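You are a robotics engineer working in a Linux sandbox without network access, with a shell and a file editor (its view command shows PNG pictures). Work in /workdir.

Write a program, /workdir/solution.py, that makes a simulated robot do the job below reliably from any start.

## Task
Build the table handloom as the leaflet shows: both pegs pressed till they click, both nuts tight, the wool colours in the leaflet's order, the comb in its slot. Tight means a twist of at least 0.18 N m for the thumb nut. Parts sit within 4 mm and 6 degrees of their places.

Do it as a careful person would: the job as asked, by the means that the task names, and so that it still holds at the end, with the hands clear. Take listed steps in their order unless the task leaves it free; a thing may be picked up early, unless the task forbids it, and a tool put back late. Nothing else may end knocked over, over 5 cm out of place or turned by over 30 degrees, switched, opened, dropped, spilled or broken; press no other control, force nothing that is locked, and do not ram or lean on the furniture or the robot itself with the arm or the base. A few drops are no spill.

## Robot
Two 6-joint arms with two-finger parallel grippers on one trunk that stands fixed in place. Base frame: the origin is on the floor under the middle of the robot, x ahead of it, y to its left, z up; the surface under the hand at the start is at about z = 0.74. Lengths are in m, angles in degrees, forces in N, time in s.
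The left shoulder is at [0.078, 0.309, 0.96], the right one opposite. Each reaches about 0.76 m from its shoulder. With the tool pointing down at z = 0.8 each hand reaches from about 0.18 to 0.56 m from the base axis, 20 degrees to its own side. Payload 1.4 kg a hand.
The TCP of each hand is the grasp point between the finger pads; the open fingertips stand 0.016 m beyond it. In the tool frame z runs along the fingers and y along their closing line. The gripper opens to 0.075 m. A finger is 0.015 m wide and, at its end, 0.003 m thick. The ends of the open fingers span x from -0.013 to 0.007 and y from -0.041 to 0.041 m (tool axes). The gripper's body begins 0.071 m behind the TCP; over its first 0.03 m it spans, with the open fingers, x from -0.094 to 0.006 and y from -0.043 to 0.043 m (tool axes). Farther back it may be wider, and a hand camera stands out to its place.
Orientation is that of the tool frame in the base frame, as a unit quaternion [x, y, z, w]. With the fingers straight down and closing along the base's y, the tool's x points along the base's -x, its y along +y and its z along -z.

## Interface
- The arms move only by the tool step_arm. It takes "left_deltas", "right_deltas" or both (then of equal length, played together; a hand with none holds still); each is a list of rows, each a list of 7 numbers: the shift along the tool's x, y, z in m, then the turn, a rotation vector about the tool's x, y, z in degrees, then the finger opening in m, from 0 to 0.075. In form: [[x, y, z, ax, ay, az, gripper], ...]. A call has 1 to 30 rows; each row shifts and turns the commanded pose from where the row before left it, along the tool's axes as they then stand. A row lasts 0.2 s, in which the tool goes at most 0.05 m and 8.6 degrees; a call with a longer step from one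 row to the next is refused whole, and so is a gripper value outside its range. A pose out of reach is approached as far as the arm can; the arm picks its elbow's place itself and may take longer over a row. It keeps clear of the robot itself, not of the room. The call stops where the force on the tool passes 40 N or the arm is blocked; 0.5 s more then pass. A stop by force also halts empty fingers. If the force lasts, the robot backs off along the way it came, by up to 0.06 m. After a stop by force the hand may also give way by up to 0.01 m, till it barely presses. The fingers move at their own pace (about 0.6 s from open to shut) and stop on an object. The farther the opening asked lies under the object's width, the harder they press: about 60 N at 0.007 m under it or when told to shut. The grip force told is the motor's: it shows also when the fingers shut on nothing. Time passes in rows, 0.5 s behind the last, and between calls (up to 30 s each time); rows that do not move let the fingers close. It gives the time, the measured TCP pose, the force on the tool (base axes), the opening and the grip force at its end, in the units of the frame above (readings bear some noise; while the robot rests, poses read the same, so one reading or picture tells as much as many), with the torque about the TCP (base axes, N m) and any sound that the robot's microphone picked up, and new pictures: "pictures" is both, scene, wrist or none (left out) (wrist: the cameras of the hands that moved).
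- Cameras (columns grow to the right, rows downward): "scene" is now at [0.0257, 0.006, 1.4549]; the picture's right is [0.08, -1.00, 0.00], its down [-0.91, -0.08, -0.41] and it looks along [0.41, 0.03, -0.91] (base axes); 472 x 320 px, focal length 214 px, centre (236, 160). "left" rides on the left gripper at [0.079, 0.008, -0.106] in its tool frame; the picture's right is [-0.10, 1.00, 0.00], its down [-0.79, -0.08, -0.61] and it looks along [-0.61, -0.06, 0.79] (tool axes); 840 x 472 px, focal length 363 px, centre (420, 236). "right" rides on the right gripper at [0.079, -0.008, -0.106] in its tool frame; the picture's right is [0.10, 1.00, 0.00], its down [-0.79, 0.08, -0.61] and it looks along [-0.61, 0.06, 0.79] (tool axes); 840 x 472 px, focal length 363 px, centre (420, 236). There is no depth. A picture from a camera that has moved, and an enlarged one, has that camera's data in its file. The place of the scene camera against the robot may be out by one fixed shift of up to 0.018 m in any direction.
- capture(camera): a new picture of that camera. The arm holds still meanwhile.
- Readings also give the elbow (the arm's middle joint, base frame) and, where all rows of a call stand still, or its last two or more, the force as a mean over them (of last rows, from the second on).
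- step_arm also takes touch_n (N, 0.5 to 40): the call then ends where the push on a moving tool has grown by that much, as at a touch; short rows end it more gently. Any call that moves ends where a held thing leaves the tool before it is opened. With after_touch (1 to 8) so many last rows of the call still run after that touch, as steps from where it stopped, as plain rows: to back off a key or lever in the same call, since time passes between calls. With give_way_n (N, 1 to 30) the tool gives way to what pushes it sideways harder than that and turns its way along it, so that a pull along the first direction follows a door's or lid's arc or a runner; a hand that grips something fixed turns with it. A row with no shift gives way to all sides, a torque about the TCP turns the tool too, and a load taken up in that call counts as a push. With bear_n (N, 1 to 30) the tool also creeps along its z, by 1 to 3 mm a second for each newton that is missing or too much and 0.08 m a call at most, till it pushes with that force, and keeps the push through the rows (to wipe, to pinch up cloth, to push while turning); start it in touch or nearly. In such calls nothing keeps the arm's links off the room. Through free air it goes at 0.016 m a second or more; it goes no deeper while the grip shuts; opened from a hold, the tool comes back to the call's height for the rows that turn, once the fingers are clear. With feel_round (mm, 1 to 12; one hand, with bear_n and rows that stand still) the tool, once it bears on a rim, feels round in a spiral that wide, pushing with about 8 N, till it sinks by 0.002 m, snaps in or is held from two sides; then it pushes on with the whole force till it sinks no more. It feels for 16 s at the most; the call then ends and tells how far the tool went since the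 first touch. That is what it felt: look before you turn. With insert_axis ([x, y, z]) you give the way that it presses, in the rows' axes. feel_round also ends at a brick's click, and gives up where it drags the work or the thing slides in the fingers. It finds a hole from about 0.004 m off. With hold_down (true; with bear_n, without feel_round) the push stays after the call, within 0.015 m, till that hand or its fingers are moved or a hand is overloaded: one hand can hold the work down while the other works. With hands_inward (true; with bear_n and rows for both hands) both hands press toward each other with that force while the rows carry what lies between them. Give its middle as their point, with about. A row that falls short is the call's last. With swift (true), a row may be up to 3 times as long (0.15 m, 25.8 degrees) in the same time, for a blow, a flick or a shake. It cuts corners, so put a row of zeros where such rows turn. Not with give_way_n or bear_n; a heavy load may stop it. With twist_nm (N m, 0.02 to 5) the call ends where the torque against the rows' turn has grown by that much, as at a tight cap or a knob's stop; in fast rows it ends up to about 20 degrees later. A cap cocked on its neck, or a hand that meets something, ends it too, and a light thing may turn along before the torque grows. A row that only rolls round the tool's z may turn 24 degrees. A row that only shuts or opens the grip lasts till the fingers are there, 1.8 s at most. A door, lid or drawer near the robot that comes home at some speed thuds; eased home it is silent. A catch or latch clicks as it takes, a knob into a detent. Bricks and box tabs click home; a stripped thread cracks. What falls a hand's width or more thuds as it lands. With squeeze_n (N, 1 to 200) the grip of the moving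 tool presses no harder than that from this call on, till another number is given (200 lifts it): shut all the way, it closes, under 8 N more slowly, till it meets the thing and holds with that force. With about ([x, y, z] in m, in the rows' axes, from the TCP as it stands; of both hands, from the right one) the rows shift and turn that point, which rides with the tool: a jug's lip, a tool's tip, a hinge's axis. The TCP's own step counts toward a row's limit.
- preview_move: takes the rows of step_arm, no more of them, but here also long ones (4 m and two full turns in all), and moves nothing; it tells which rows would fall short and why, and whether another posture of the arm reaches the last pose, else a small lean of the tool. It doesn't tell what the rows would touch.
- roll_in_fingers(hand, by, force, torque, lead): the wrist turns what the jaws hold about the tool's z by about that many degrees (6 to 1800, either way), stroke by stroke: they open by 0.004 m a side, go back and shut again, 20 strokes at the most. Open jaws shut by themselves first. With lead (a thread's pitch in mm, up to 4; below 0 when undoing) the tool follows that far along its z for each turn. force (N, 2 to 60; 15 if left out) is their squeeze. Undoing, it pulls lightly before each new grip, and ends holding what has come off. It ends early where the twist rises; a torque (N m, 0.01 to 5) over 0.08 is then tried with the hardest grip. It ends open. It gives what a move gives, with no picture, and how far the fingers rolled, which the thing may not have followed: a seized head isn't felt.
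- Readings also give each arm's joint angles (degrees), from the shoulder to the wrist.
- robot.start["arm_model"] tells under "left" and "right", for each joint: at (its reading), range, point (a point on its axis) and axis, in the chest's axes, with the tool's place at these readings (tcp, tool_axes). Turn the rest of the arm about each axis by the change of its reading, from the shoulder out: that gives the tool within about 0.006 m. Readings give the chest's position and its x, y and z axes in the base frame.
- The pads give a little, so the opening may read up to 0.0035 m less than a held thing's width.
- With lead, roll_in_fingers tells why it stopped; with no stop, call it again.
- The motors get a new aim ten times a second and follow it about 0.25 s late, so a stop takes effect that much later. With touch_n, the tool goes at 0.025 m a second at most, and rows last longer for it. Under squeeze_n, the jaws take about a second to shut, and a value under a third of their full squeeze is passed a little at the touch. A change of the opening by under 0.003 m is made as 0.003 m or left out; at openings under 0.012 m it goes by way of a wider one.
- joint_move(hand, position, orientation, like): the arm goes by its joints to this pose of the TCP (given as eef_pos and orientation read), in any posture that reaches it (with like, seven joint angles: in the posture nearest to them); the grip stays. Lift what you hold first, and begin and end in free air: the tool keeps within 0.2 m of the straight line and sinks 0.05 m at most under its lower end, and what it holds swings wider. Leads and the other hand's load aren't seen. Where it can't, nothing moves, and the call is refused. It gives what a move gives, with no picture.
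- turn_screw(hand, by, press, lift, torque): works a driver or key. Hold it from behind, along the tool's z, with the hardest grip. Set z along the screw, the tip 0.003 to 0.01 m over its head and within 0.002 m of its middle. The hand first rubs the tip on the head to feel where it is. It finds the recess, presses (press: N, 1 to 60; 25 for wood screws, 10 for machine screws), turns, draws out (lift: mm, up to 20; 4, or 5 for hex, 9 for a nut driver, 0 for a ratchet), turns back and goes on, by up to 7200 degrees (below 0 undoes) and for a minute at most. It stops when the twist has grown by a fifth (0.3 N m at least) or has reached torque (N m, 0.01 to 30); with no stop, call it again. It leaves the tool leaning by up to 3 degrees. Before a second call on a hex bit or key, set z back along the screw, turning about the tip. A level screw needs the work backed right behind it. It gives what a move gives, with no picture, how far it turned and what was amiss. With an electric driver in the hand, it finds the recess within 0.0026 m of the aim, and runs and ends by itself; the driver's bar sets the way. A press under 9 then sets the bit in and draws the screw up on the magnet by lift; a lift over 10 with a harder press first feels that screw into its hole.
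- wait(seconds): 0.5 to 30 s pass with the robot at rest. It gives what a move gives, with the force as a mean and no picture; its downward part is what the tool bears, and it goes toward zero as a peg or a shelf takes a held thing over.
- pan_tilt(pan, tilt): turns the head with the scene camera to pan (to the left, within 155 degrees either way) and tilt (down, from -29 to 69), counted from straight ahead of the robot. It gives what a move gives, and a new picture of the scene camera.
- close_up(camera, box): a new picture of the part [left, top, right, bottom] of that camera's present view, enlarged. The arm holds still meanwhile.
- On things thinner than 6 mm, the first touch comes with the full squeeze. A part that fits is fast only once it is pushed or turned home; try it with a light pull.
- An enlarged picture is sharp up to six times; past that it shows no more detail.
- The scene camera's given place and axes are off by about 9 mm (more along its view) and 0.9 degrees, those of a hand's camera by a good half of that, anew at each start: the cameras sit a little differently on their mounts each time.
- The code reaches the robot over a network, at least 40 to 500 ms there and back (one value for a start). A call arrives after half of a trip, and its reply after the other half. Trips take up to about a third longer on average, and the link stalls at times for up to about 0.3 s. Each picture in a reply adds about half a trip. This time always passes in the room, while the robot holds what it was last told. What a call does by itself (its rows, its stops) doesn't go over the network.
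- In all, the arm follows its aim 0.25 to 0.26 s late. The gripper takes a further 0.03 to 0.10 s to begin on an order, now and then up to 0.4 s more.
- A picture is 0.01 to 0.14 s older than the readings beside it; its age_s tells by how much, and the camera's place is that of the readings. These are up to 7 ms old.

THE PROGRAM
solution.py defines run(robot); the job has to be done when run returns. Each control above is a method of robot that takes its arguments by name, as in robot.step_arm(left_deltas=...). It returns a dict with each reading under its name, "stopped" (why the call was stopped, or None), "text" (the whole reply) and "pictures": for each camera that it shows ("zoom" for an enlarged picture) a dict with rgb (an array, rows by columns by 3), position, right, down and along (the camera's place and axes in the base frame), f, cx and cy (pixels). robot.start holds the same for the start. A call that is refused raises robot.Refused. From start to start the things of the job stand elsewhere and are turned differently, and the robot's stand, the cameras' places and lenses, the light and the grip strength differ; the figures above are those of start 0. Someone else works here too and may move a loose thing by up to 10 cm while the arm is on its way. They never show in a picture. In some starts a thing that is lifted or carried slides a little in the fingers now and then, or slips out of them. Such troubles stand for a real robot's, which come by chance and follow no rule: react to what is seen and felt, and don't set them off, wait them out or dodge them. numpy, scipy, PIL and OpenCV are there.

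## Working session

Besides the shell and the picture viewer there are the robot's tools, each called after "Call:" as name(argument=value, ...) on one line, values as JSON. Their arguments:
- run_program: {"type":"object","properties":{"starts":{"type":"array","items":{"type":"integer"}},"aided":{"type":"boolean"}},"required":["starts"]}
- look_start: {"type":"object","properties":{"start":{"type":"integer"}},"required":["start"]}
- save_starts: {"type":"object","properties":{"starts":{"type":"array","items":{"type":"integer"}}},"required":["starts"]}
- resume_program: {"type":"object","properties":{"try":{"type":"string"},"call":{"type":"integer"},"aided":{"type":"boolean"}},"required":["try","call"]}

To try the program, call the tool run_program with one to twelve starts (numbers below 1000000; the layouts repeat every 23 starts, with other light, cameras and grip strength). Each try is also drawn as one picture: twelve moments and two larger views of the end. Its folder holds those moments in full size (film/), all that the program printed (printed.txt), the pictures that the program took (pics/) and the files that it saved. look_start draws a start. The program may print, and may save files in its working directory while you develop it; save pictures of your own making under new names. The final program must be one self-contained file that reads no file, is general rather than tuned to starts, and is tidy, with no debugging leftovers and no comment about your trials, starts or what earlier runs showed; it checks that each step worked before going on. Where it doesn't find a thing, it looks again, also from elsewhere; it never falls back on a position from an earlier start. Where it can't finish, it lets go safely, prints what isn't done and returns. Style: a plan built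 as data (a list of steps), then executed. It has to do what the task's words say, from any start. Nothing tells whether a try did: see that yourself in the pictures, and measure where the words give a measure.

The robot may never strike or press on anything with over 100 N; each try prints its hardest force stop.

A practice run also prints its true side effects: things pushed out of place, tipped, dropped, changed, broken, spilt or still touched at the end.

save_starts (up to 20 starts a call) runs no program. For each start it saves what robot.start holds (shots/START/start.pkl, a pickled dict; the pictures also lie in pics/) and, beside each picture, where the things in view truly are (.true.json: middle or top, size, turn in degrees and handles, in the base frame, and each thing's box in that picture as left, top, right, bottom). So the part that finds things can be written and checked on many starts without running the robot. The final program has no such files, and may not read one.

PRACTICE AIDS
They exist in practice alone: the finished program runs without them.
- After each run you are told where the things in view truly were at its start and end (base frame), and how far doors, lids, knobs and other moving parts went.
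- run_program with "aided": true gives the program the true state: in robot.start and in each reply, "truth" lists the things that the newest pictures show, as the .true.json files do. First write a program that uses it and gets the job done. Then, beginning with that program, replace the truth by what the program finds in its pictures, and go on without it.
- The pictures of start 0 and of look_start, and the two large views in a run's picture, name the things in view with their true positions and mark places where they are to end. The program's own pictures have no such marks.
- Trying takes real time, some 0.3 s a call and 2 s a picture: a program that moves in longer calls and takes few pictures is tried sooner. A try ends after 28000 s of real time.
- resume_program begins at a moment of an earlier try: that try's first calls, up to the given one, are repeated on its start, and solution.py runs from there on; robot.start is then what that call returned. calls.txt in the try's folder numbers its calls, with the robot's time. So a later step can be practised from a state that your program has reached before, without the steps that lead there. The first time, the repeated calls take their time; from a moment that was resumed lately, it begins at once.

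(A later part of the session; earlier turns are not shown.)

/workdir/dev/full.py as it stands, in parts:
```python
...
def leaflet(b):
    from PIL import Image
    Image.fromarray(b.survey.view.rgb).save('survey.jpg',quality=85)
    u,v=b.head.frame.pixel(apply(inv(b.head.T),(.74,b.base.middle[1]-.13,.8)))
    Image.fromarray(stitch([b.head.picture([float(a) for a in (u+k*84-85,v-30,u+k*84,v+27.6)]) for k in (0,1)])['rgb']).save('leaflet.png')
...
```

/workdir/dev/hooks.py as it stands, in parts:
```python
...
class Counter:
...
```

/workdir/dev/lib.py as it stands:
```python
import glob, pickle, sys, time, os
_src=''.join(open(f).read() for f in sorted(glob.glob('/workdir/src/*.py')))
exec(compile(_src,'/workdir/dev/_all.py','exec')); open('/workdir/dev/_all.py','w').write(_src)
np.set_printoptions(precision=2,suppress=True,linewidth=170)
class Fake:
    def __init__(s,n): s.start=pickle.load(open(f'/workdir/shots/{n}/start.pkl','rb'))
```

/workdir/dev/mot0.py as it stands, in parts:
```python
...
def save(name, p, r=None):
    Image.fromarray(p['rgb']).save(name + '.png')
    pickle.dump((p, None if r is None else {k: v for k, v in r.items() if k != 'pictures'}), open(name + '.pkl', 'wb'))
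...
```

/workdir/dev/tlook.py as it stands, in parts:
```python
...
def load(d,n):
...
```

```bash
cd /workdir && cat src/30_vision.py src/50_world.py src/55_survey.py
```

```text
# ---------------------------------------------------------------- pictures

class View:
    """One picture with its camera."""

    def __init__(self, picture):
        self.rgb = picture['rgb']
        axes = np.array([picture[k] for k in ('right', 'down', 'along')], float).T
        self.T = pose(Rotation.from_matrix(axes).as_matrix(), picture['position'])
        self.f, self.c = picture['f'], np.array([picture['cx'], picture['cy']]) - .5
        self.size = np.array(self.rgb.shape[1::-1])
        self.cache = {}

    def pixel(self, P):
        """Where points in the camera's frame show."""
        P = np.asarray(P)
        return self.c + self.f * P[..., :2] / np.maximum(P[..., 2:], .005)

    def inside(self, uv, border=3):
        return ((uv > border) & (uv < self.size - 1 - border)).all(-1)

    def tones(self, blur):
        """Brightness and two colour differences, the colours stressed so that shadows count for less."""
        if blur not in self.cache:
            mix = np.array([[1 / 3, 1 / 3, 1 / 3], [1.6, 0, -1.6], [-1.2, 2.4, -1.2]], np.float32)
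            self.cache[blur] = cv2.transform(cv2.GaussianBlur(self.rgb.astype(np.float32), (0, 0), blur), mix)
        return self.cache[blur]

    def slopes(self, blur):
        """Each pixel's edge as a vector with twice the edge's angle and a length of up to one."""
        if ('slopes', blur) not in self.cache:
            tones = self.tones(blur)
            light = cv2.GaussianBlur(tones[..., 0], (0, 0), 2 * blur) + 14
            gx, gy = (cv2.Sobel(tones, cv2.CV_32F, *d, ksize=3, scale=1 / 8) for d in ((1, 0), (0, 1)))
            xx, yy, xy = (np.einsum('ijk,ijk->ij', a, b) for a, b in ((gx, gx), (gy, gy), (gx, gy)))
            slope = np.sqrt(xx + yy + 1e-9)
            weight = 1 / (slope + light * np.float32(.05 / blur)) / slope
            self.cache['slopes', blur] = np.dstack([(xx - yy) * weight, 2 * xy * weight])
        return self.cache['slopes', blur]

    @staticmethod
    def sample(image, uv):
        flat = uv.reshape(-1, uv.shape[-2], 2).astype(np.float32)
        out = [cv2.remap(image, flat[i:i + 30000], None, cv2.INTER_LINEAR, borderMode=cv2.BORDER_REPLICATE)
               for i in range(0, len(flat), 30000)]
        return np.concatenate(out).reshape(*uv.shape[:-1], -1)

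    def edge_scores(self, uv, normal, blur):
        """How well points lie on edges of the picture that have their normals: from -1 to 1."""
        m, nx, ny = self.sample(self.slopes(blur), uv), normal[..., 0], normal[..., 1]
        return (m[..., 0] * (nx * nx - ny * ny) + m[..., 1] * 2 * nx * ny) * self.inside(uv)

    def find_edges(self, uv, normal, reach):
        """The way along each normal to the likeliest edge in the picture, and that edge's strength."""
        step = max(.5, reach / 12)
        s = np.arange(-int(reach / step) - 2, int(reach / step) + 3) * step
        along = normal[:, ::-1] * [1, -1]
        line = uv[:, None] + s[None, :, None] * normal[:, None]
        image = self.tones(.8 if reach < 9 else 1.5)
        profile = sum(self.sample(image, line + k * along[:, None]) for k in (-2, -1, 0, 1, 2)) / 5
        g = np.linalg.norm(profile[:, 2:] - profile[:, :-2], axis=2) / (2 * step) / (profile[..., :1].mean(1) + 14)
        s, mid, before, after = s[2:-2], g[:, 1:-1], g[:, :-2], g[:, 2:]
        merit = (mid >= before) * (mid > after) * mid / (mid + .06) * np.exp(-1.2 * (s / reach) ** 2)
        i, k = np.arange(len(uv)), merit.argmax(1)
        m, a, b = mid[i, k], before[i, k], after[i, k]
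        offset = s[k] + step * np.clip(.5 * (b - a) / np.maximum(2 * m - a - b, 1e-9), -.5, .5)
        return offset, np.where(merit[i, k] > 0, m, 0)


def stitch(tiles):
    """One picture made of enlargements of the same view."""
    f = tiles[0]['f']
    spans = np.array([[(np.array(c) - (t['cx'], t['cy'])) * f / t['f'] for c in ((0, 0), t['rgb'].shape[1::-1])] for t in tiles])
    low = spans[:, 0].min(0)
    size = tuple(int(n) for n in spans[:, 1].max(0) - low)
    total, weight = np.zeros((size[1], size[0], 3), np.float32), np.zeros((size[1], size[0], 1), np.float32)
    for t, (corner, _) in zip(tiles, spans):
        k = f / t['f']
        M = np.c_[k * np.eye(2), corner - low + (k - 1) / 2]
        total += cv2.warpAffine(t['rgb'].astype(np.float32), M, size)
        weight += cv2.warpAffine(np.ones(t['rgb'].shape[:2], np.float32), M, size)[..., None]
    return dict(tiles[0], rgb=(total / np.maximum(weight, 1e-3)).astype(np.uint8), cx=-low[0], cy=-low[1])


def image_normals(P, D):
    """Normals, in the picture, of edges through P along D (camera frame)."""
    d = D[..., :2] - P[..., :2] * D[..., 2:] / np.maximum(P[..., 2:], .005)
    return unit(d[..., ::-1] * [1, -1])


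class Fit:
    """Finds the unknowns x, in units of their prior spread, at which shapes' edges meet the pictures' edges.

    sights lists (view, shape, group); the shapes of a group are expected to be off by about the same way.
    place(x) gives each sight's pose in its camera's frame.
    blockers(x) gives, for each sight, a list of (shape, pose in the camera's frame, margin) that may hide it.
    """

    def __init__(self, sights, place, size, blockers=None):
        self.sights, self.place, self.size, self.blockers = sights, place, size, blockers

    def edges(self, x, border=3):
        """For each sight, the edge points that should show."""
        out = []
        blockers = self.blockers(x) if self.blockers else [[]] * len(self.sights)
        for (view, shape, _), T, others in zip(self.sights, self.place(x), blockers):
            P, D, W = shape.outline(inv(T)[:3, 3])
            C = apply(T, P)
            keep = view.inside(view.pixel(C), border) & (C[:, 2] > .02)
            C -= .003 * unit(C)   # what a part rests on does not hide it
            for other, U, margin in others:
                if keep.any():
                    V = inv(U)
                    keep[keep] = ~other.hides(apply(V, C[keep]), V[:3, 3], margin)
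            out.append((P[keep], D[keep], W[keep]))
        return out

    def project(self, x, edges):
        """For each sight: pixels, normals and how the pixels move with x."""
        poses = np.array(self.place(x))
        change = np.array([np.array(self.place(x + 1e-3 * e)) - poses for e in np.eye(self.size)])[:, :, :3] * 1e3
        out = []
        for i, ((view, _, _), T, (P, D, _)) in enumerate(zip(self.sights, poses, edges)):
            C = apply(T, P)
            C[:, 2] = np.maximum(C[:, 2], .005)
            dC = (change[:, i] @ np.c_[P, np.ones(len(P))].T).T
            J = view.f / C[:, 2, None, None] * (dC[:, :2] - (C[:, :2] / C[:, 2:])[..., None] * dC[:, 2:])
            out.append((view.pixel(C), image_normals(C, D @ T[:3, :3].T), J))
        return out

    def step(self, x, A, weight, d, scales, noise):
        dx = np.zeros(self.size)
        for scale in scales:
            k = weight / (1 + ((d - A @ dx) / scale) ** 2) ** 2 / noise ** 2
            H = A.T @ (A * k[:, None]) + np.eye(self.size)
            dx = np.linalg.solve(H, A.T @ (k * d) - x)
        return x + dx, np.linalg.inv(H)

    def starts(self, count):
        """Places to begin from: for each group, then for its halves, the shift that suits its edges best is sought."""
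        zero = np.zeros(self.size)
        found = self.project(zero, self.edges(zero, -15))
        groups = {}
        for (view, _, group), entry in zip(self.sights, found):
            groups.setdefault((group, view), []).append(entry)
        groups = [(view, *(np.concatenate(a) for a in zip(*entries))) for (_, view), entries in groups.items()]
        for view, uv, normal, J in list(groups):
            if len(uv) > 60 and np.ptp(uv, axis=0).max() > 200:
                along = uv[:, np.ptp(uv, axis=0).argmax()]
                groups += [(view, uv[k], normal[k], J[k]) for k in (along < along.mean(), along >= along.mean())]
        beams = [(0., zero, np.eye(self.size))]
        for view, uv, normal, J in groups:
            if len(uv) < 12:
                continue
            every = len(uv) // 200 + 1
            uv, normal, J = uv[::every], normal[::every], J[::every]
            grown = []
            for merit, x, cov in beams:
                M = J.mean(0)
                spread = M @ cov @ M.T + 4 * np.eye(2)
                span = min(3.5 * np.sqrt(np.linalg.eigvalsh(spread)[1]), 160)
                blur = 1.5 if span < 25 else 2.5 if span < 70 else 4.
                ticks = np.arange(-int(span / blur), int(span / blur) + 1) * blur
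                grid = np.stack(np.meshgrid(ticks, ticks), -1)
                score = view.edge_scores(uv + J @ x + grid[:, :, None], normal, blur).mean(-1)
                score = score - .012 * np.einsum('...i,ij,...j', grid, np.linalg.inv(spread), grid)
                score = score.astype(np.float32)
                peaks = np.argwhere(score >= cv2.dilate(score, np.ones((3, 3))))
                gain = cov @ M.T @ np.linalg.inv(spread)
                for i, j in sorted(peaks, key=lambda p: -score[tuple(p)])[:count]:
                    grown.append((merit + score[i, j] * min(1, len(uv) / 60), x + gain @ grid[i, j], cov - gain @ M @ cov))
            beams = sorted(grown, key=lambda b: -b[0])[:count]
        return [x for _, x, _ in beams]

    def refine(self, x, reaches=(12, 8, 5, 3, 2, 2)):
        """Returns x, its covariance and, for each sight, the number of edge points and the share that matched."""
        for turn_, reach in enumerate(reaches):
            if turn_ % 2 == 0:
                edges = self.edges(x)
            rows, weights, offsets, quality = [np.zeros((0, self.size))], [[]], [[]], []
            for (view, _, _), (_, _, W), (uv, normal, J) in zip(self.sights, edges, self.project(x, edges)):
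                if len(uv) < 3:
                    quality.append((0, 0.))
                    continue
                d, strength = view.find_edges(uv, normal, reach)
                rows.append(np.einsum('pi,pik->pk', normal, J))
                weights.append(W * strength / (strength + .03) * (strength > .008) * min(1, 60 / len(uv)))
                offsets.append(d)
                quality.append((len(uv), float(np.mean((np.abs(d) < 1.2) & (strength > .015)))))
            x, cov = self.step(x, np.vstack(rows), np.concatenate(weights), np.concatenate(offsets),
                               np.array([1, .6, .4, .3]) * reach, .5 + .15 * reach)
        return x, cov, quality

    def solve(self, count=3, enough=.8):
        best = None
        for start in self.starts(count):
            x, cov, quality = self.refine(start)
            weights = np.array([min(n, 80) for n, _ in quality]) + 1e-9
            merit = weights @ [share for _, share in quality] / weights.sum() - .001 * x @ x
            if best is None or merit > best[0]:
                best = merit, x, cov, quality
            if merit > enough:
                break
        return best[1:]


# ---------------------------------------------------------------- cameras and parts

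class Lens(Node):
    """A camera, on an arm or on the head."""

    def __init__(self, robot, name, picture, arm=None):
        self.robot, self.name, self.parent, self.frame = robot, name, arm, View(picture)
        self.rel = inv(arm.read) @ self.frame.T if arm else self.frame.T
        self.root = np.kron(np.eye(2), self.rel[:3, :3]) @ (spread((3, 3.5, 6), .3) if arm else spread((12, 12, 22), .9))

    def learn(self, root, x, cov):
        super().learn(root, x, cov)
        self.root = root @ np.linalg.cholesky(cov)

    def window(self, points, margin):
        """The box of the picture round these points, or None if that is nearly all of it."""
        uv, size = self.frame.pixel(apply(inv(self.T), points)), self.frame.size
        depth = max(apply(inv(self.T), points)[:, 2].min(), .05)
        share = max(((np.ptp(uv, axis=0) + 2 * margin * self.frame.f / depth) / size).max(), 1 / (3 if self.parent else 6))
        corner = np.clip((uv.min(0) + uv.max(0) - size * share) / 2, 0, size * (1 - share))
        return [float(v) for v in (*corner, *(corner + size * share))] if share < .8 else None

    def shows(self, view, part):
        P = apply(inv(self.T), part.points)
        return (view.inside(view.pixel(P), -20) & (P[:, 2] > .02) & (P[:, 2] < (.45 if self.parent else 2))).any()

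    def picture(self, box=None):
        if box is None:
            return self.robot.capture(camera=self.name)['pictures'][self.name]
        return self.robot.close_up(camera=self.name, box=box)['pictures']['zoom']

    def view(self, points=None, margin=.02):
        view = View(self.picture(None if points is None else self.window(points, margin)))
        view.lens = self
        return view


class Part(Node):
    def __init__(self, kind, colour=None, shape=None):
        self.kind, self.colour, self.shape, self.fitted = kind, colour or kind, shape or SHAPES[kind], False
        self.name = f'{colour} {kind}' if colour else kind
        self.leeway = None   # how far it may have moved unseen, as a spread

    def put(self, parent, T, mm, degrees, pivot=None):
        """Notes that the part is at T, on this parent; the spreads count along the parent's axes."""
        self.parent, self.rel = parent, T if parent is None else inv(parent.T) @ T
        self.root = spread(mm, degrees, self.rel[:3, 3] - (self.rel[:3, 3] if pivot is None else pivot))
        self.leeway = 3 * self.root

    def lay(self, T, mm=2., degrees=1.5):
        self.put(None, T, (mm, mm, mm / 2), (.2, .2, degrees), apply(T, self.shape.middle))
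        self.leeway = np.c_[spread((12, 12, 0), (0, 0, 4), T[:3, 3] - self.middle), self.lengthwise(.035)]

    def lengthwise(self, size):
        """A spread along a rod or the rail: a shift that way hardly shows, except at the ends."""
        return np.r_[self.rel[:3, 1] * size * (self.kind in ('beam', 'heddle', 'rail')), 0, 0, 0]

    def lose(self):
        self.parent, self.rel, self.fitted = None, None, False

    @property
    def carrier(self):
        first = self.line()[0]
        return first if isinstance(first, Arm) else None

    @property
    def middle(self):
        return apply(self.T, self.shape.middle)

    @property
    def points(self):
        return apply(self.T, self.shape.skin)


class Match:
    """Parts fitted to views, together with all that they and the cameras ride on."""

    def __init__(self, pairs, screens=None, reaches=None):
        self.pairs = pairs
        self.nodes = list(dict.fromkeys(n for view, part in self.pairs for n in view.lens.line() + part.line()))
        self.roots = [node.doubt() for node in self.nodes]
        self.ends = np.cumsum([0] + [root.shape[1] for root in self.roots])
        self.rels, self.screens = [node.rel for node in self.nodes], screens
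        self.x, self.cov, self.quality = np.zeros(self.ends[-1]), np.eye(self.ends[-1]), []
        if self.pairs:
            sights = [(view, part.shape, part.carrier) for view, part in self.pairs]
            self.fit = Fit(sights, self.place, self.ends[-1], screens and self.blockers)
            self.x, self.cov, self.quality = self.fit.refine(self.x, reaches) if reaches else self.fit.solve()

    def poses(self, x):
        out = {None: np.eye(4)}
        for node, rel, root, a, b in zip(self.nodes, self.rels, self.roots, self.ends, self.ends[1:]):
            out[node] = out[node.parent] @ (nudge(rel, root @ x[a:b]) if x[a:b].any() else rel)
        return out

    def place(self, x):
        poses = self.poses(x)
        back = {view.lens: inv(poses[view.lens]) for view, _ in self.pairs}
        return [back[view.lens] @ poses[part] for view, part in self.pairs]

    def blockers(self, x):
        poses, lists = self.poses(x), {}
        for lens in {view.lens for view, _ in self.pairs}:
            back = inv(poses[lens])
            lists[lens] = [(node, (shape, back @ (poses[node] if node in poses else node.T) @ T, margin))
                           for node, shape, T, margin in self.screens(lens)]
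        return [[entry for node, entry in lists[view.lens] if node is not part] for view, part in self.pairs]

    def share(self, part, lens=None):
        """The number of the part's edge points that should show, and the share of them that do."""
        found = [q for (view, p), q in zip(self.pairs, self.quality) if p is part and lens in (None, view.lens)]
        count = sum(n for n, _ in found)
        return count, sum(n * share for n, share in found) / max(count, 1)

    def doubts(self, part):
        return any(p is part and count >= 20 and share < .82 for (_, p), (count, share) in zip(self.pairs, self.quality))

    def sees(self, part, lens=None):
        count, share = self.share(part, lens)
        return count >= 20 and share > .5

    def seek(self, part):
        """Tries whether the part suits the pictures better a little way off. If so, it is noted there."""
        poses, rng = self.poses(self.x), np.random.default_rng(0)
        sights = [(view, inv(poses[view.lens]) @ poses[part.parent], P, D) for (view, p), (P, D, _) in
                  zip(self.pairs, self.fit.edges(self.x, -30)) if p is part and len(P) > 10]
        rel, root = inv(poses[part.parent]) @ poses[part], part.leeway
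        if not sights:
            return False

        def scores(draws, blur):
            e = draws @ root.T
            R = Rotation.from_rotvec(e[:, 3:]).as_matrix() @ rel[:3, :3]
            total = -.006 * (draws ** 2).sum(1)
            for view, T, P, D in sights:
                some = slice(None, None, len(P) // 100 + 1)
                C = (T[:3, :3] @ R @ P[some].T).transpose(0, 2, 1) + apply(T, rel[:3, 3] + e[:, :3])[:, None]
                normal = image_normals(apply(T @ rel, P[some]), D[some] @ (T @ rel)[:3, :3].T)
                total = total + view.edge_scores(view.pixel(C), normal, blur).mean(1)
            return total

        draws = rng.normal(size=(2500, root.shape[1]))
        for blur, scatter in ((3., .15), (1.5, .05)):
            best = draws[np.argsort(-scores(draws, blur))[:25]]
            draws = np.repeat(best, 30, 0) + rng.normal(size=(750, root.shape[1])) * scatter
        draws[0] = 0
        final = scores(draws, 1.5)
        better = final.max() > 1.06 * final[0] + .01
        if better:
            part.rel = nudge(rel, root @ draws[final.argmax()])
        return better

    def accept(self):
        for node, root, a, b in zip(self.nodes, self.roots, self.ends, self.ends[1:]):
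            node.learn(root, self.x[a:b], self.cov[a:b, a:b])
        return self


# ---------------------------------------------------------------- finding parts

# For each kind: a point inside it that shows its colour, and the ways it may lie, the usual one first
# (its turn, and after how many degrees of yaw it looks the same again).
RESTS = {
    'base': ((0, 0, DECK), [(SAME, 360)]),
    'upright': ((0, 0, .085), [(turn('x', 90), 360), (turn('x', -90), 360), (turn('y', 90), 360)]),
    'rail': ((0, 0, .007), [(SAME, 180), (turn('y', 90), 360)]),
    'beam': ((0, 0, 0), [(SAME, 180)]),
    'heddle': ((0, 0, 0), [(SAME, 180)]),
    'comb': ((0, 0, .06), [(turn('y', 90), 360)]),
    'nut': ((0, 0, .009), [(SAME, 0), (turn('x', 180), 0), (turn('x', 90), 360)]),
    'peg': ((0, 0, .015), [(SAME, 0), (turn('x', 90), 360)]),
    'bobbin': ((0, 0, .012), [(SAME, 0), (turn('x', 90), 180)]),
}
# Redness, blueness and brightness against the table cloth's (logarithms), in the light and in the shade.
WOOD, WALNUT = [(.32, -.19, .1), (.40, -.34, -.65)], [(.2, .11, .15), (.40, -.06, -.6)]
TINTS = {
    'base': WALNUT, 'rail': WALNUT, 'comb': WALNUT, 'upright': WOOD, 'beam': WOOD, 'peg': WOOD,
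    'heddle': [(.7, .08, -.6), (1.1, .05, -1.3)], 'nut': [(.35, -.62, -.1), (.5, -.95, -.6)],
    'red': [(.8, .05, -.8), (1.3, .04, -1.9)], 'blue': [(-.03, .55, -.7), (-.05, .85, -1.7)],
    'cream': [(.19, -.05, .3), (.23, -.1, -.5)], 'green': [(-.3, -.25, -.3), (-.47, -.4, -1.2)],
    'yellow': [(.33, -.65, .1), (.4, -.92, -.7)], 'black': [(.12, .08, -1.), (.3, .08, -2.5)],
}
PAINTED = {'comb': (.04, .085), 'bobbin': (0, .018)}   # the heights between which a part shows its colour


def off_colour(tint, name):
    """How far tints lie from the range that this part shows."""
    weight = np.float32([1, 1, .12])
    a, b = np.float32(TINTS[name]) * weight
    along = np.clip((tint * weight - a) @ (b - a) / ((b - a) @ (b - a)), 0, 1)
    return np.linalg.norm(tint * weight - a - along[..., None] * (b - a), axis=-1) / (1 + norm(a[:2]) + 4 * max(0, -b[2] - .15))


class Survey:
    """A sharp picture of the whole work area from the head, and searches in it."""

    AREA = (.24, .78), (-.66, .72)

    def __init__(self, lens, picture=None):
        self.view = View(picture or stitch([lens.picture(box) for box in self.tiles(lens)]))
        self.view.lens = lens
        image = cv2.GaussianBlur(self.view.rgb.astype(np.float32), (0, 0), 1.2) + 2
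        green = (image[..., 1] > image[..., 0] * 1.05) & (image[..., 1] > image[..., 2])
        image = np.log(image / np.median(image[green], 0).astype(np.float32))
        self.tints = np.dstack([image[..., 0] - image[..., 1], image[..., 2] - image[..., 1], image[..., 1]])

    def tiles(self, lens):
        frame = lens.frame
        uv = frame.pixel(apply(inv(lens.T), corners(*self.AREA, (TABLE,))))
        low, high = np.maximum(uv.min(0), 0), np.minimum(uv.max(0), frame.size)
        size = frame.size * frame.f / 720
        xs, ys = (np.linspace(a, b - s, int(np.ceil((b - a) / (s - 2)))) for a, b, s in zip(low, high, size))
        return [[float(v) for v in (x, y, x + size[0], y + size[1])] for y in ys for x in xs]

    def pixel(self, P):
        return self.view.pixel(apply(inv(self.view.lens.T), P))

    def cloth(self, P):
        """At which of the points the bare table cloth shows."""
        uv = self.pixel(P)
        red, blue, light = np.moveaxis(View.sample(self.tints, uv), -1, 0)
        return (np.abs(red) < .13) & (np.abs(blue) < .13) & (light > -1.3) & self.view.inside(uv)

    def grid(self, step, z):
        x, y = (np.arange(a, b, step) for a, b in self.AREA)
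        return np.stack(np.broadcast_arrays(x[:, None], y[None], z), -1)

    def spots(self, part, paint, step, height, others, deck):
        """Places on the table and trays, or on a deck, where the part's colour shows at that height."""
        layer = self.grid(step, TABLE + (DECK if deck else 0))
        if not deck and part.kind != 'base':
            layer[cv2.blur(self.cloth(layer).astype(np.float32), (int(.06 / step),) * 2) < .4] += UP * TRAY
        uv = self.pixel(layer + UP * height)
        fits = (View.sample(paint, uv)[..., 0] > .3) & self.view.inside(uv)
        found = layer[cv2.dilate(fits.astype(np.uint8), np.ones((3, 3))) > 0]
        if deck:
            found = found[(np.abs(apply(inv(deck.T), found)[:, :2]) < (.08, .135)).all(1)]
        for other in others:
            back = inv(other.T)
            found = found[~other.shape.hides(apply(back, found + UP * (height + .001)), (back @ self.view.lens.T)[:3, 3], 0)]
        return found

    def candidates(self, part, paint, rest, period, spots, count):
        """Poses at which the shape's edges and colour suit the picture best."""
        view, back, shape = self.view, inv(self.view.lens.T), FROM_AFAR[part.kind]
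        low, high = PAINTED.get(part.kind, (-1, 1))
        flesh = np.random.default_rng(0).uniform(shape.skin.min(0), shape.skin.max(0), (600, 3))
        flesh = flesh[(shape.distance(flesh) < -.002) & (flesh[:, 2] > low) & (flesh[:, 2] < high)][:30]
        yaws = np.arange(0, period, min(12, np.degrees(.008 / shape.radius))) if period else [0]
        cells, found = np.floor(spots[:, :2] / .15) @ (1, 100), []
        for cell in np.unique(cells):
            here = spots[cells == cell]
            C = apply(back, here).astype(np.float32)[:, None]
            for yaw in yaws:
                R = turn('z', yaw) @ rest
                seen = pose(back[:3, :3]) @ R
                colour = View.sample(paint, view.pixel(C + apply(seen, flesh).astype(np.float32))).mean((1, 2))
                good = np.flatnonzero(colour > .25)
                if len(good):
                    P, D, W = shape.outline(apply(inv(shift(*here.mean(0)) @ R), view.lens.T[:3, 3]))
                    chosen = np.linspace(0, len(P) - 1, min(len(P), 90)).astype(int)
                    P, D, W = apply(seen, P[chosen]), D[chosen] @ seen[:3, :3].T, W[chosen]
                    normal = image_normals(C.mean(0) + P, D)
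                    score = view.edge_scores(view.pixel(C[good] + P), normal, 1.8) @ W / W.sum() + .5 * colour[good]
                    found += [(score[i], here[good[i]], R) for i in np.argsort(-score)[:6]]
        kept = []
        for score, spot, R in sorted(found, key=lambda f: -f[0]):
            if len(kept) < count and all(norm(spot - s) > .009 or norm(R - Q) > .5 for _, s, Q in kept):
                kept.append((score, spot, R))
        return [(score, shift(*spot) @ R) for score, spot, R in kept]

    def find(self, part, others, screens=None, least=.6):
        """Looks for the part among others whose places are known, and tells whether it was found."""
        core, rests = RESTS[part.kind]
        paint = np.exp(-(off_colour(self.tints, part.colour) / .055) ** 2).astype(np.float32)
        best = least, None, None
        decks = [None] + [other for other in others if other.kind == 'base']
        for nth, (deck, (R, period)) in enumerate(itertools.product(decks, rests)):
            x, y, z = apply(R, core)
            floor = apply(R, part.shape.skin)[:, 2].min()
            spots = self.spots(part, paint, .003 if period else .002, z - floor, others, deck)
            for score, T in self.candidates(part, paint, shift(-x, -y, -floor) @ R, period, spots, 6):
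                trial = Part(part.kind, shape=FROM_AFAR[part.kind])
                trial.put(None, T, (20, 20, 1.5), (.4, .4, 4), apply(T, core))
                match = Match([(self.view, trial)], screens, (12, 9, 6, 4, 2, 2) if part.kind == 'base' else (6, 4, 3, 2))
                count, share = match.share(trial)
                T, merit = match.poses(match.x)[trial], share + .5 * (score - .8) - .1 * (nth > 0)
                if count > 25 and merit > best[0] and all(clearance(part.shape, T, o.shape, o.T) > -.004 for o in others):
                    best = merit, match, T
            if best[0] > .75:
                break
        _, match, T = best
        if match:
            match.accept()
            part.lay(T)
        return bool(match)
```

```bash
cd /workdir && cat dev/full.py dev/build.py lg dev/dry.py; ls dev; cat dev/guard.py dev/t.py
```

```text
# ---- dev wrapper: the whole plan with log and checkpoints
_offset=Fitter.offset
def offset(self,part,goal):
    e=_offset(self,part,goal); log('   offset',part.name,e*MM); return e
Fitter.offset=offset
_recover=Builder.recover
def recover(self,trouble):
    log('!!! TROUBLE',repr(trouble),' <- '.join('%s:%d'%(f.name,f.lineno) for f in traceback.extract_tb(trouble.__traceback__)[::-1][:5])); TROUBLES.append('%d %s'%(ROBOT.n,trouble))
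    try: _recover(self,trouble)
    except Trouble as e:
        log('!!! in recovery',repr(e),' <- '.join('%s:%d'%(f.name,f.lineno) for f in traceback.extract_tb(e.__traceback__)[::-1][:5])); raise
    log('recovered; unknown:',[p.name for p in self.parts if p not in self.known])
Builder.recover=recover
_pinch=Hands.pinch
def pinch(self,arm,part,grip,force=60):
    try: _pinch(self,arm,part,grip,force)
    finally: log('   pinch',arm.side,part.name,'tilt %d'%angle(arm.T[:3,2],-UP),'width %.1f of %.1f'%(arm.width*1e3,grip.widths[0]*1e3))
Hands.pinch=pinch
_confirm=Fitter.confirm
def confirm(self):
    part,name,goal=self.job; ok=_confirm(self)
    log('   confirm',name,ok,gap(goal(),part.T)*MM if part.rel is not None else None); return ok
Fitter.confirm=confirm
_wring=Builder.wring
def wring(self,arm,hand):
    send=arm.send; tw=[]
    def s2(*a,**k):
        r=send(*a,**k); tw.append(arm.torque[2]); return r
    arm.send=s2
    try: ok=_wring(self,arm,hand)
    finally: del arm.send
    log('   wring',ok,' '.join('%.2f'%t for t in tw)); return ok
Builder.wring=wring
_route=Bench.route
def route(self,arm,goal):
    t=time.process_time(); p=_route(self,arm,goal); t=time.process_time()-t
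    if t>3 or p is None or len(p)>70: log('   route',arm.side,'%.0fs'%t,p and len(p))
    return p
Bench.route=route
TROUBLES=[]
LAST=99
def leaflet(b):
    from PIL import Image
    Image.fromarray(b.survey.view.rgb).save('survey.jpg',quality=85)
    u,v=b.head.frame.pixel(apply(inv(b.head.T),(.74,b.base.middle[1]-.13,.8)))
    Image.fromarray(stitch([b.head.picture([float(a) for a in (u+k*84-85,v-30,u+k*84,v+27.6)]) for k in (0,1)])['rgb']).save('leaflet.png')
def run(robot):
    b=restore(robot)
    if b is None: b=Builder(ROBOT,KIT); b.nth=0
    else:
        b.survey=Survey.__new__(Survey); b.survey.cloth=None
    try:
        while b.nth<min(len(PLAN),LAST):
            step=PLAN[b.nth]; log('##### STEP',b.nth,step)
            try: b.carry_out(*step)
            except (Trouble,robot.Refused) as e:
                log('GAVE UP',traceback.format_exc()); b.stand_down(); print('Stopped at',b.nth,step,e); break
            if b.nth==0: leaflet(b); log('unknown:',[p.name for p in b.parts if p not in b.known])
            b.nth+=1; checkpoint(b,'s%02d'%b.nth)
    except Exception:
        log(traceback.format_exc()); print(traceback.format_exc()[-300:])
    print('calls',ROBOT.n,'real %.0f'%(time.time()-T00),'troubles',TROUBLES)
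"""usage: build.py [checkpoint.pkl] [extra dev files...]  -> solution.py"""
import glob,sys,base64,zlib
src=''.join(open(f).read() for f in sorted(glob.glob('/workdir/src/*.py')))
args=sys.argv[1:]
if args:
    ck=[a for a in args if a.endswith('.pkl')]
    src+='\nCHECKPOINT=%r\n'%(base64.b64encode(zlib.compress(open(ck[0],'rb').read())).decode() if ck else '')
    for f in ['/workdir/dev/draw.py','/workdir/dev/hooks.py']+[a for a in args if a.endswith('.py')]: src+='\n'+open(f).read()
open('/workdir/solution.py','w').write(src.rstrip()+'\n')
compile(src,'solution.py','exec')
#!/bin/bash
# usage: lg run [from-call] [to-call]
awk -v a=${2:-0} -v b=${3:-99999} '{ if (match($0,/^\[[0-9]+\]/)) n=substr($0,2,RLENGTH-2)+0; if (n>=a && n<=b) print }' runs/$1*/log.txt | grep -vE '^\[[0-9]+\] +(left|right|base|upright|peg|nut|rail|beam|heddle|comb|red|blue|cream|green|yellow|black)\[' | grep -v squeeze_n | cut -c1-${W:-220}
"""kinematic dry run of the whole plan on saved surveys"""
exec(open('/workdir/dev/lib.py').read())
import traceback
class Dry:
    class Refused(Exception): pass
    def __init__(s,n):
        s.start=pickle.load(open(f'/workdir/shots/{n}/start.pkl','rb')); s.d=pickle.load(open(f'/workdir/runs/009_start{n}/survey.pkl','rb'))
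        s.T={k:pose(Rotation.from_quat(s.start[k+'_orientation']).as_matrix(),s.start[k+'_eef_pos']) for k in('left','right')}
        s.w=dict(left=.075,right=.075); s.floor=dict(left=0.02,right=0.02); s.rows=0; s.bad=0
    def reply(s):
        r=dict(stopped=None,text='heard: snap')
        for k in s.T: r.update({k+'_eef_pos':s.T[k][:3,3],k+'_orientation':Rotation.from_matrix(s.T[k][:3,:3]).as_quat(),k+'_gripper_width':s.w[k],k+'_ft_force':[0,0,0],k+'_torque':[0,0,0]})
        return r
    def step_arm(s,**kw):
        assert len({len(v) for k,v in kw.items() if 'deltas' in k})==1
        for k in s.T:
            rows=kw.get(k+'_deltas',[]); assert len(rows)<=30
            for row in rows:
                assert norm(row[:3])<=.05 and norm(row[3:6])<=8.6 and 0<=row[6]<=.075,row
                s.T[k]=s.T[k]@pose(rot(np.radians(row[3:6])),row[:3]); s.w[k]=row[6] or s.floor[k]; s.rows+=1
                kin=s.b.arms[k=='right'].kin; q=kin.angles(s.T[k])
                if np.isnan(q).any() or (q<kin.limits[:,0]).any() or (q>kin.limits[:,1]).any(): s.bad+=1
        return s.reply()
    def pan_tilt(s,**kw): return dict(pictures=dict(scene=s.d['full']))
class M:
    def share(s,p,l=None): return 100,1.
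_S=Survey.__init__
def dry(n,seed=None):
    r=Dry(n); cache=f'/workdir/dev/dry{n}.pkl'
    Survey.__init__=lambda s,lens,picture=None:_S(s,lens,stitch(r.d['tiles']))
    b=r.b=Builder(r,KIT); Lens.view=lambda *a:None; b.look=lambda *a:M()
    if os.path.exists(cache):
        find=Survey.find; known=pickle.load(open(cache,'rb'))
        Survey.find=lambda s,part,*a:part.lay(known[b.parts.index(part)]); b.take_stock(); Survey.find=find
    else:
        b.take_stock(); pickle.dump([p.T for p in b.parts],open(cache,'wb'))
    for arm in b.arms: arm.opening=.075
    pinch=b.pinch
    def p2(arm,part,grip,force=60):
        r.floor[arm.side]=grip.widths[0]-.001; pinch(arm,part,grip,force); notes.append('%s%d'%(arm.side[0],angle(arm.T[:3,2],-UP)))
    b.pinch=p2
    Arm.pressing=lambda s,T,p,f:s.reading_for(T)
    watch=b.watch
    def w2(arm,coming):
        notes.append('@%d'%angle(coming[-1][:3,2],-UP)); watch(arm,coming); notes.append('w%d'%(100*norm(arm.lens.T[:3,3]-b.focus)))
    b.watch=w2
    def tighten(side):
        nut,arm=b.placed['nut',side],b.arms[side<0]; seat=b.nut_seat(side); G,stroke=b.nut_grip(arm,nut,seat); arm.opening=.041
        b.travel(b.other(arm),b.other(arm).home); b.travel(arm,shift(z=THREAD)@seat@G@shift(z=-BACK)); notes.append('%d/%d'%(angle(G[:3,2],-UP),stroke)); nut.put(b.base,seat,0,0)
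    b.tighten_nut=tighten
    route=b.route
    def r2(arm,goal):
        t=time.time(); p=route(arm,goal); t=time.time()-t
        if t>3 or p is None or len(p)>70: notes.append('<%s %ds %s>'%(arm.side[0],t,p and len(p)))
        return p
    b.route=r2
    out=[]; t0=time.time()
    for step in PLAN[2:-1]:
        notes=[]; t=time.time(); bad=r.bad
        try: getattr(b,step[0])(*step[1:])
        except Trouble as e:
            out.append('\n   FAILED %s %s %s'%(step,notes,e)); break
        if step[0]=='draw_base': notes.append('%d,%d'%tuple(b.base.T[:2,3]*1000))
        out.append(step[0].split('_')[1][:3]+':'+' '.join(notes)+('(%ds)'%(time.time()-t) if time.time()-t>12 else '')+(' BAD%d'%(r.bad-bad) if r.bad>bad else ''))
    print(n,'%ds'%(time.time()-t0),' | '.join(out),flush=True)
    return b
if __name__=='__main__':
    for n in sys.argv[1:]: dry(int(n))
_all.py
build.py
cams.pkl
draw.py
dry.py
dry0.pkl
dry1.pkl
dry10.pkl
dry11.pkl
dry2.pkl
dry3.pkl
dry4.pkl
dry5.pkl
dry6.pkl
dry7.pkl
dry8.pkl
dry9.pkl
e1.py
e2.py
e3.py
e4.py
err.pkl
fit.py
fitcomb.py
full.py
geo.pkl
geo.py
guard.py
hooks.py
kin.py
lib.py
m1.py
m2.py
m3.py
m4.py
m5.py
m6.py
m7.py
m8.py
mot0.py
p1.py
p2.py
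p3.py
p4.py
p5.py
p6.py
p7.py
p8.py
p9.py
t.py
tl.py
tlook.py
top.py
tr.py
truth.py
tsurvey.py
tw.py
tz.py
vis.py
exec(open('/workdir/dev/lib.py').read())
import collections
d=pickle.load(open('/workdir/runs/030_start0/guard.pkl','rb'))
arms={s:Arm(Fake(0),s) for s in('left','right')}
names=['hand','upper','fore','neck','wrist']
def bodies(a,T): return [(a.gripper(.06),T)]+a.limbs(T)
def clr(a,A,b,B):
    T=inv(B)@A
    return min(b.distance(apply(T,a.skin)).min(),a.distance(apply(inv(T),b.skin)).min())
def closest(s,T,U):
    one,two=arms[s],arms['left' if s=='right' else 'right']
    return min((clr(*a,*b),*sorted((names[i],names[j]))) for i,a in enumerate(bodies(one,T)) for j,b in enumerate(bodies(two,U)))
if __name__=='__main__':
  out=collections.defaultdict(list); ok=[]
  for s,T,p,t in d:
    m=re.search(r'row (\d+): the arm',t)
    if m:
        k=int(m[1])-1; a,b=closest(s,T,p[k-1]),closest(s,T,p[k])
        out[b[1:]].append(int(500*(a[0]+b[0])))
    else: ok.append(int(1000*min(closest(s,T,U)[0] for U in p[-8:])))
  for k,v in out.items(): print(k,len(v),sorted(v)[::max(1,len(v)//25)],max(v))
  print(sorted(ok)[::4])
__name__='x'; exec(open('/workdir/dev/guard.py').read())
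from scipy.optimize import differential_evolution
S=[]
for s,T,p,t in d:
    m=re.search(r'row (\d+): the arm',t); o='left' if s=='right' else 'right'
    if m:
        k=int(m[1])-1; U=nudge(p[k-1],gap(p[k-1],p[k])*.5); kind=1
    else: U=p[-1]; kind=0
    fr=[]
    for side,P in((s,T),(o,U)):
        a=arms[side]; q=a.kin.angles(P); _,pt,ax=a.kin.chain(q)
        fr.append((P,pose(np.c_[np.cross(ax[3],ax[4]),ax[3],ax[4]],pt[4]),pt[3]))
    S.append((kind,fr,closest(s,T,U)[0]))
kind=np.array([s[0] for s in S]); base=np.array([s[2] for s in S])
g=arms['left'].gripper(.06)
H=np.array([[f[0] for f in s[1]] for s in S]); Wf=np.array([[f[1] for f in s[1]] for s in S]); Hi=np.linalg.inv(H)
def model(x):
    sp=x.reshape(-1,4); out=base.copy()
    C=np.einsum('nsij,kj->nski',Wf[...,:3,:3],sp[:,:3])+Wf[...,None,:3,3]
    for a in (0,1):
        L=np.einsum('nij,nkj->nki',Hi[:,1-a,:3,:3],C[:,a])+Hi[:,1-a,None,:3,3]
        out=np.minimum(out,(g.distance(L.reshape(-1,3)).reshape(len(S),-1)-sp[:,3]).min(1))
    dd=np.linalg.norm(C[:,0,:,None]-C[:,1,None],axis=-1)-sp[:,3,None]-sp[None,:,3]
    return np.minimum(out,dd.min((1,2)))
def cost(x):
    m=model(x)*1000
    return (np.maximum(m[kind==1]-3,0)**2).sum()*10+np.maximum(-m,0).sum()
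print('neck',arms['left'].kin.neck,'wrist',arms['left'].kin.wrist)
for n in (1,2):
    r=differential_evolution(cost,[(-.1,.05),(-.03,.03),(-.06,.1),(.02,.1)]*n,seed=0,maxiter=60,popsize=12,tol=1e-3,polish=False)
    m=model(r.x)*1000; print((r.x*1000).round().reshape(-1,4),r.fun,np.sort(m[kind==1])[-12:].round(),np.percentile(m[kind==1],[10,50]),np.percentile(base[kind==1]*1000,[10,50]))
```

```bash
cd /workdir && grep -c "out of reach" runs/028_start*/log.txt runs/027_start*/log.txt; grep -h "out of reach" runs/028_start*/log.txt runs/027_start*/log.txt | cut -c1-420 | head -20; ls runs/028_start2 | head -20; head -c 1500 runs/028_start2/calls.txt
```

```text
runs/028_start2/log.txt:0
runs/028_start3/log.txt:0
runs/028_start4/log.txt:0
runs/028_start5/log.txt:0
runs/028_start6/log.txt:0
runs/028_start7/log.txt:0
runs/027_start0/log.txt:0
runs/027_start1/log.txt:0
calls.txt
ck_011_s01.pkl
ck_013_look.pkl
ck_015_look.pkl
ck_017_look.pkl
ck_021_look.pkl
ck_021_s02.pkl
ck_028_look.pkl
ck_030_look.pkl
ck_040_look.pkl
ck_042_look.pkl
ck_056_look.pkl
ck_056_s03.pkl
ck_061_look.pkl
ck_063_look.pkl
ck_069_look.pkl
ck_076_look.pkl
ck_079_look.pkl
ck_087_look.pkl
ck_095_look.pkl
1 4.5 s step_arm
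2 5.5 s step_arm
3 6.7 s pan_tilt
4 6.8 s close_up
5 7.0 s close_up
6 7.1 s close_up
7 7.3 s close_up
8 7.5 s close_up
9 7.6 s close_up
10 24.4 s close_up
11 24.5 s close_up
12 30.0 s step_arm
13 30.1 s capture
14 35.4 s step_arm
15 35.5 s capture
16 40.6 s step_arm
17 40.7 s capture
18 48.6 s step_arm
19 51.2 s step_arm
20 56.1 s step_arm
21 56.2 s capture
22 64.1 s step_arm
23 66.5 s step_arm
24 73.2 s step_arm
25 76.4 s step_arm
26 77.2 s step_arm
27 77.3 s capture
28 77.5 s close_up
29 78.9 s step_arm
30 79.0 s capture
31 80.1 s step_arm
32 81.3 s step_arm
33 82.2 s step_arm
34 83.0 s step_arm
35 85.0 s step_arm
36 91.7 s step_arm
37 94.5 s step_arm
38 95.4 s step_arm
39 95.4 s capture
40 95.6 s close_up
41 97.3 s step_arm
42 97.4 s capture
43 98.7 s step_arm
44 99.9 s step_arm
45 100.7 s step_arm
46 101.5 s step_arm
47 103.5 s step_arm
48 107.8 s step_arm
49 108.8 s step_arm
50 110.0 s step_arm
51 111.4 s step_arm
52 112.8 s step_arm
53 114.2 s step_arm
54 115.7 s step_arm
55 115.8 s capture
56 115.9 s capture
57 126.1 s step_arm
58 128.3 s step_arm
59 129.1 s step_arm
60 129.2 s capture
61 129.3 s close_up
62 130.8 s step_arm
63 130.9 s capture
64 132.0 s step_arm
65 133.2 s step_arm
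66 134.0 s step_arm
67 135.4 s step_arm
68 136.8 s step_arm
69 136.9 s capture
70 144.1 s step_arm
71 147.1 s step_arm
72 153.0 s step_arm
73 153.8 s step_arm
74 153.9 s capture
75 154.1 s capture
76 154.2 s close_up
77 156.1 s step_arm
78 156.2 s capture
79 156.4 s capture
```

```bash
cd /workdir && cat dev/hooks.py; cat dev/lib.py; python - <<'E'
import pickle
d=pickle.load(open('/workdir/runs/030_start0/guard.pkl','rb'))
import collections,re
c=collections.Counter(re.sub(r'[-\d.]+','#',t)[:300] for s,T,p,t in d)
for k,v in c.most_common(6): print(v,k)
E
grep -rh "out of reach" runs/029*/log.txt runs/029*/printed.txt | cut -c1-700 | head -3
```

```text
# ================================================================ development hooks
import pickle, base64, zlib, time, os, sys, traceback
np.set_printoptions(precision=1,suppress=True,linewidth=200)
MM=np.array([1e3,1e3,1e3,57.3,57.3,57.3])
class Counter:
    def __init__(s,robot,n=0): s.r,s.n,s.start,s.Refused=robot,n,robot.start,robot.Refused; s.truth={}
    def __getattr__(s,k):
        if k.startswith('__'): raise AttributeError(k)
        f=getattr(s.r,k)
        def call(*a,**kw):
            s.n+=1
            try: r=f(*a,**kw)
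            except s.Refused as e:
                log('REFUSED',k,str(e)[:300]); raise
            opts={a:b for a,b in kw.items() if 'deltas' not in a and a!='box'}
            if k in('step_arm','roll_in_fingers') and (opts or r['stopped']) or 'sound' in r['text'] or 'heard' in r['text']:
                log('  call',s.n,k,opts,'|',' / '.join(l for l in r['text'].split('\n') if not l.startswith(('left_','right_','left joints','right joints','chest','head pan','pictures','clock')))[:400])
            s.last=r
            return r
        return call
ROBOT=None; LOG=None; T00=time.time()
def log(*a):
    global LOG
    if LOG is None: LOG=open('log.txt','w')
    print('[%d]'%(ROBOT.n if ROBOT else 0),*a,file=LOG,flush=True)
class Pk(pickle.Pickler):
    def persistent_id(s,o):
        if isinstance(o,Counter): return 'robot'
        if isinstance(o,Shape):
            for k,v in SHAPES.items():
                if v is o: return 'shape:'+k
        if isinstance(o,type) and globals().get(o.__name__) is o: return 'class:'+o.__name__
class Unpk(pickle.Unpickler):
    def persistent_load(s,i): return ROBOT if i=='robot' else SHAPES[i[6:]] if i.startswith('shape:') else globals()[i[6:]]
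def checkpoint(bench,tag,say=1):
    for a in bench.arms: a.shapes={}
    for l in [a.lens for a in bench.arms]+[bench.head]:
        if l: l.frame.rgb=None; l.frame.cache={}
    sv,gr,job=bench.survey,bench.grips,bench.job; bench.survey=bench.grips=bench.job=None
    with open('ck_%03d_%s.pkl'%(ROBOT.n,tag),'wb') as f: Pk(f).dump((ROBOT.n,bench))
    bench.survey,bench.grips,bench.job=sv,gr,job
    if say: log('=== checkpoint',tag,'real %.0fs cpu %.0fs'%(time.time()-T00,time.process_time()))
def restore(robot):
    global ROBOT
    ROBOT=Counter(robot)
    if not CHECKPOINT: return None
    import io
    ROBOT.n,bench=Unpk(io.BytesIO(zlib.decompress(base64.b64decode(CHECKPOINT)))).load()
    bench.grips={kind: Grips.at(p) for kind,p in PINCHES.items()}
    return bench
_look=Bench.look
def look(self,views,*wanted):
    before={n:n.rel for n in self.arms+self.known}
    name='%03d'%ROBOT.n
    if SAVE_VIEWS:
        pickle.dump([dict(png=cv2.imencode('.png',v.rgb)[1],f=v.f,c=v.c,lens=v.lens.name) for v in views],open('v%s.pkl'%name,'wb')); checkpoint(self,'look',0)
    m=self.match(views,wanted); ok=all(m.sees(p) for p in wanted)
    if m.pairs: overlay(m,'o%s.jpg'%name)
    if ok: m.accept()
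    log('look',name,[v.lens.name for v in views],'OK' if ok else 'FAILED','|',' '.join('%s:%s=%d/%.2f'%(v.lens.name[0],p.name.split()[0],*q) for (v,p),q in zip(m.pairs,m.quality) if q[0]>=15 and (p in wanted or p.carrier or p is self.base or q[1]<.7)))
    if ok: log('     ',' '.join('%s%s'%(getattr(n,'side',None) or n.name.split()[0],gap(T,n.rel)*MM) for n,T in before.items() if n in m.nodes and (n in wanted or n in self.arms or n.carrier or n is self.base)))
    return m if ok else None
Bench.look=look
SAVE_VIEWS=True

def lg(arm,tag=''):
    log('   ',tag,arm.side,'read-aim',gap(arm.aim,arm.read)*MM,'F',arm.force,'w %.1f'%(arm.width*1e3))
import glob, pickle, sys, time, os
_src=''.join(open(f).read() for f in sorted(glob.glob('/workdir/src/*.py')))
exec(compile(_src,'/workdir/dev/_all.py','exec')); open('/workdir/dev/_all.py','w').write(_src)
np.set_printoptions(precision=2,suppress=True,linewidth=170)
class Fake:
    def __init__(s,n): s.start=pickle.load(open(f'/workdir/shots/{n}/start.pkl','rb'))
79 every row is in reach
9 right hand would fall short: row #, #, # (row #: the arm would meet the other arm; short by # m and # degrees; no clear posture reaches the last pose from here; it does with the tool turned by [#, #, #] degrees about the base axes)
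9 left hand would fall short: row #, #, #, #, #, #, # (row #: the arm would meet the other arm; short by # m and # degrees; no clear posture reaches the last pose from here; it does with the tool turned by [#, #, #] degrees about the base axes)
8 right hand would fall short: row # (row #: the arm would meet the other arm; short by # m and # degrees; no clear posture reaches the last pose from here; it does with the tool turned by [#, #, #] degrees about the base axes)
8 right hand would fall short: row #, #, #, # (row #: the arm would meet the other arm; short by # m and # degrees; no clear posture reaches the last pose from here; it does with the tool turned by [#, #, #] degrees about the base axes)
8 left hand would fall short: row #, #, #, # (row #: the arm would meet the other arm; short by # m and # degrees; no clear posture reaches the last pose from here; it does with the tool turned by [#, #, #] degrees about the base axes)
[290]   call 290 step_arm {'pictures': 'none'} | right hand out of reach, approached as far as the arm can: row 1 (row 1: the arm would meet the other arm; short by 0.011 m and 2.0 degrees)
```

View /workdir/runs/028_start2/leaflet.png

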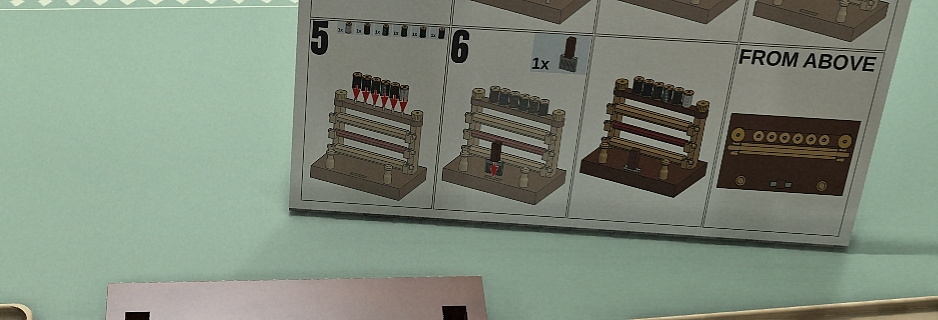

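```bash
cd /workdir && ls runs/*/leaflet.png && python - <<'E'
from PIL import Image
import glob,numpy as np
fs=sorted(glob.glob('runs/*/leaflet.png'))
ims=[Image.open(f) for f in fs]
W=max(i.width for i in ims)
out=Image.new('RGB',(W*2,((len(ims)+1)//2)*320))
for k,i in enumerate(ims):
    a=np.array(i)/255.; a=(a**.6*255).astype('uint8')
    out.paste(Image.fromarray(a),((k%2)*W,(k//2)*320))
out.save('v/a.png'); print(out.size)
E
```

```text
runs/028_start2/leaflet.png
runs/028_start3/leaflet.png
runs/028_start4/leaflet.png
runs/028_start5/leaflet.png
runs/028_start6/leaflet.png
runs/028_start7/leaflet.png
(1876, 960)
```

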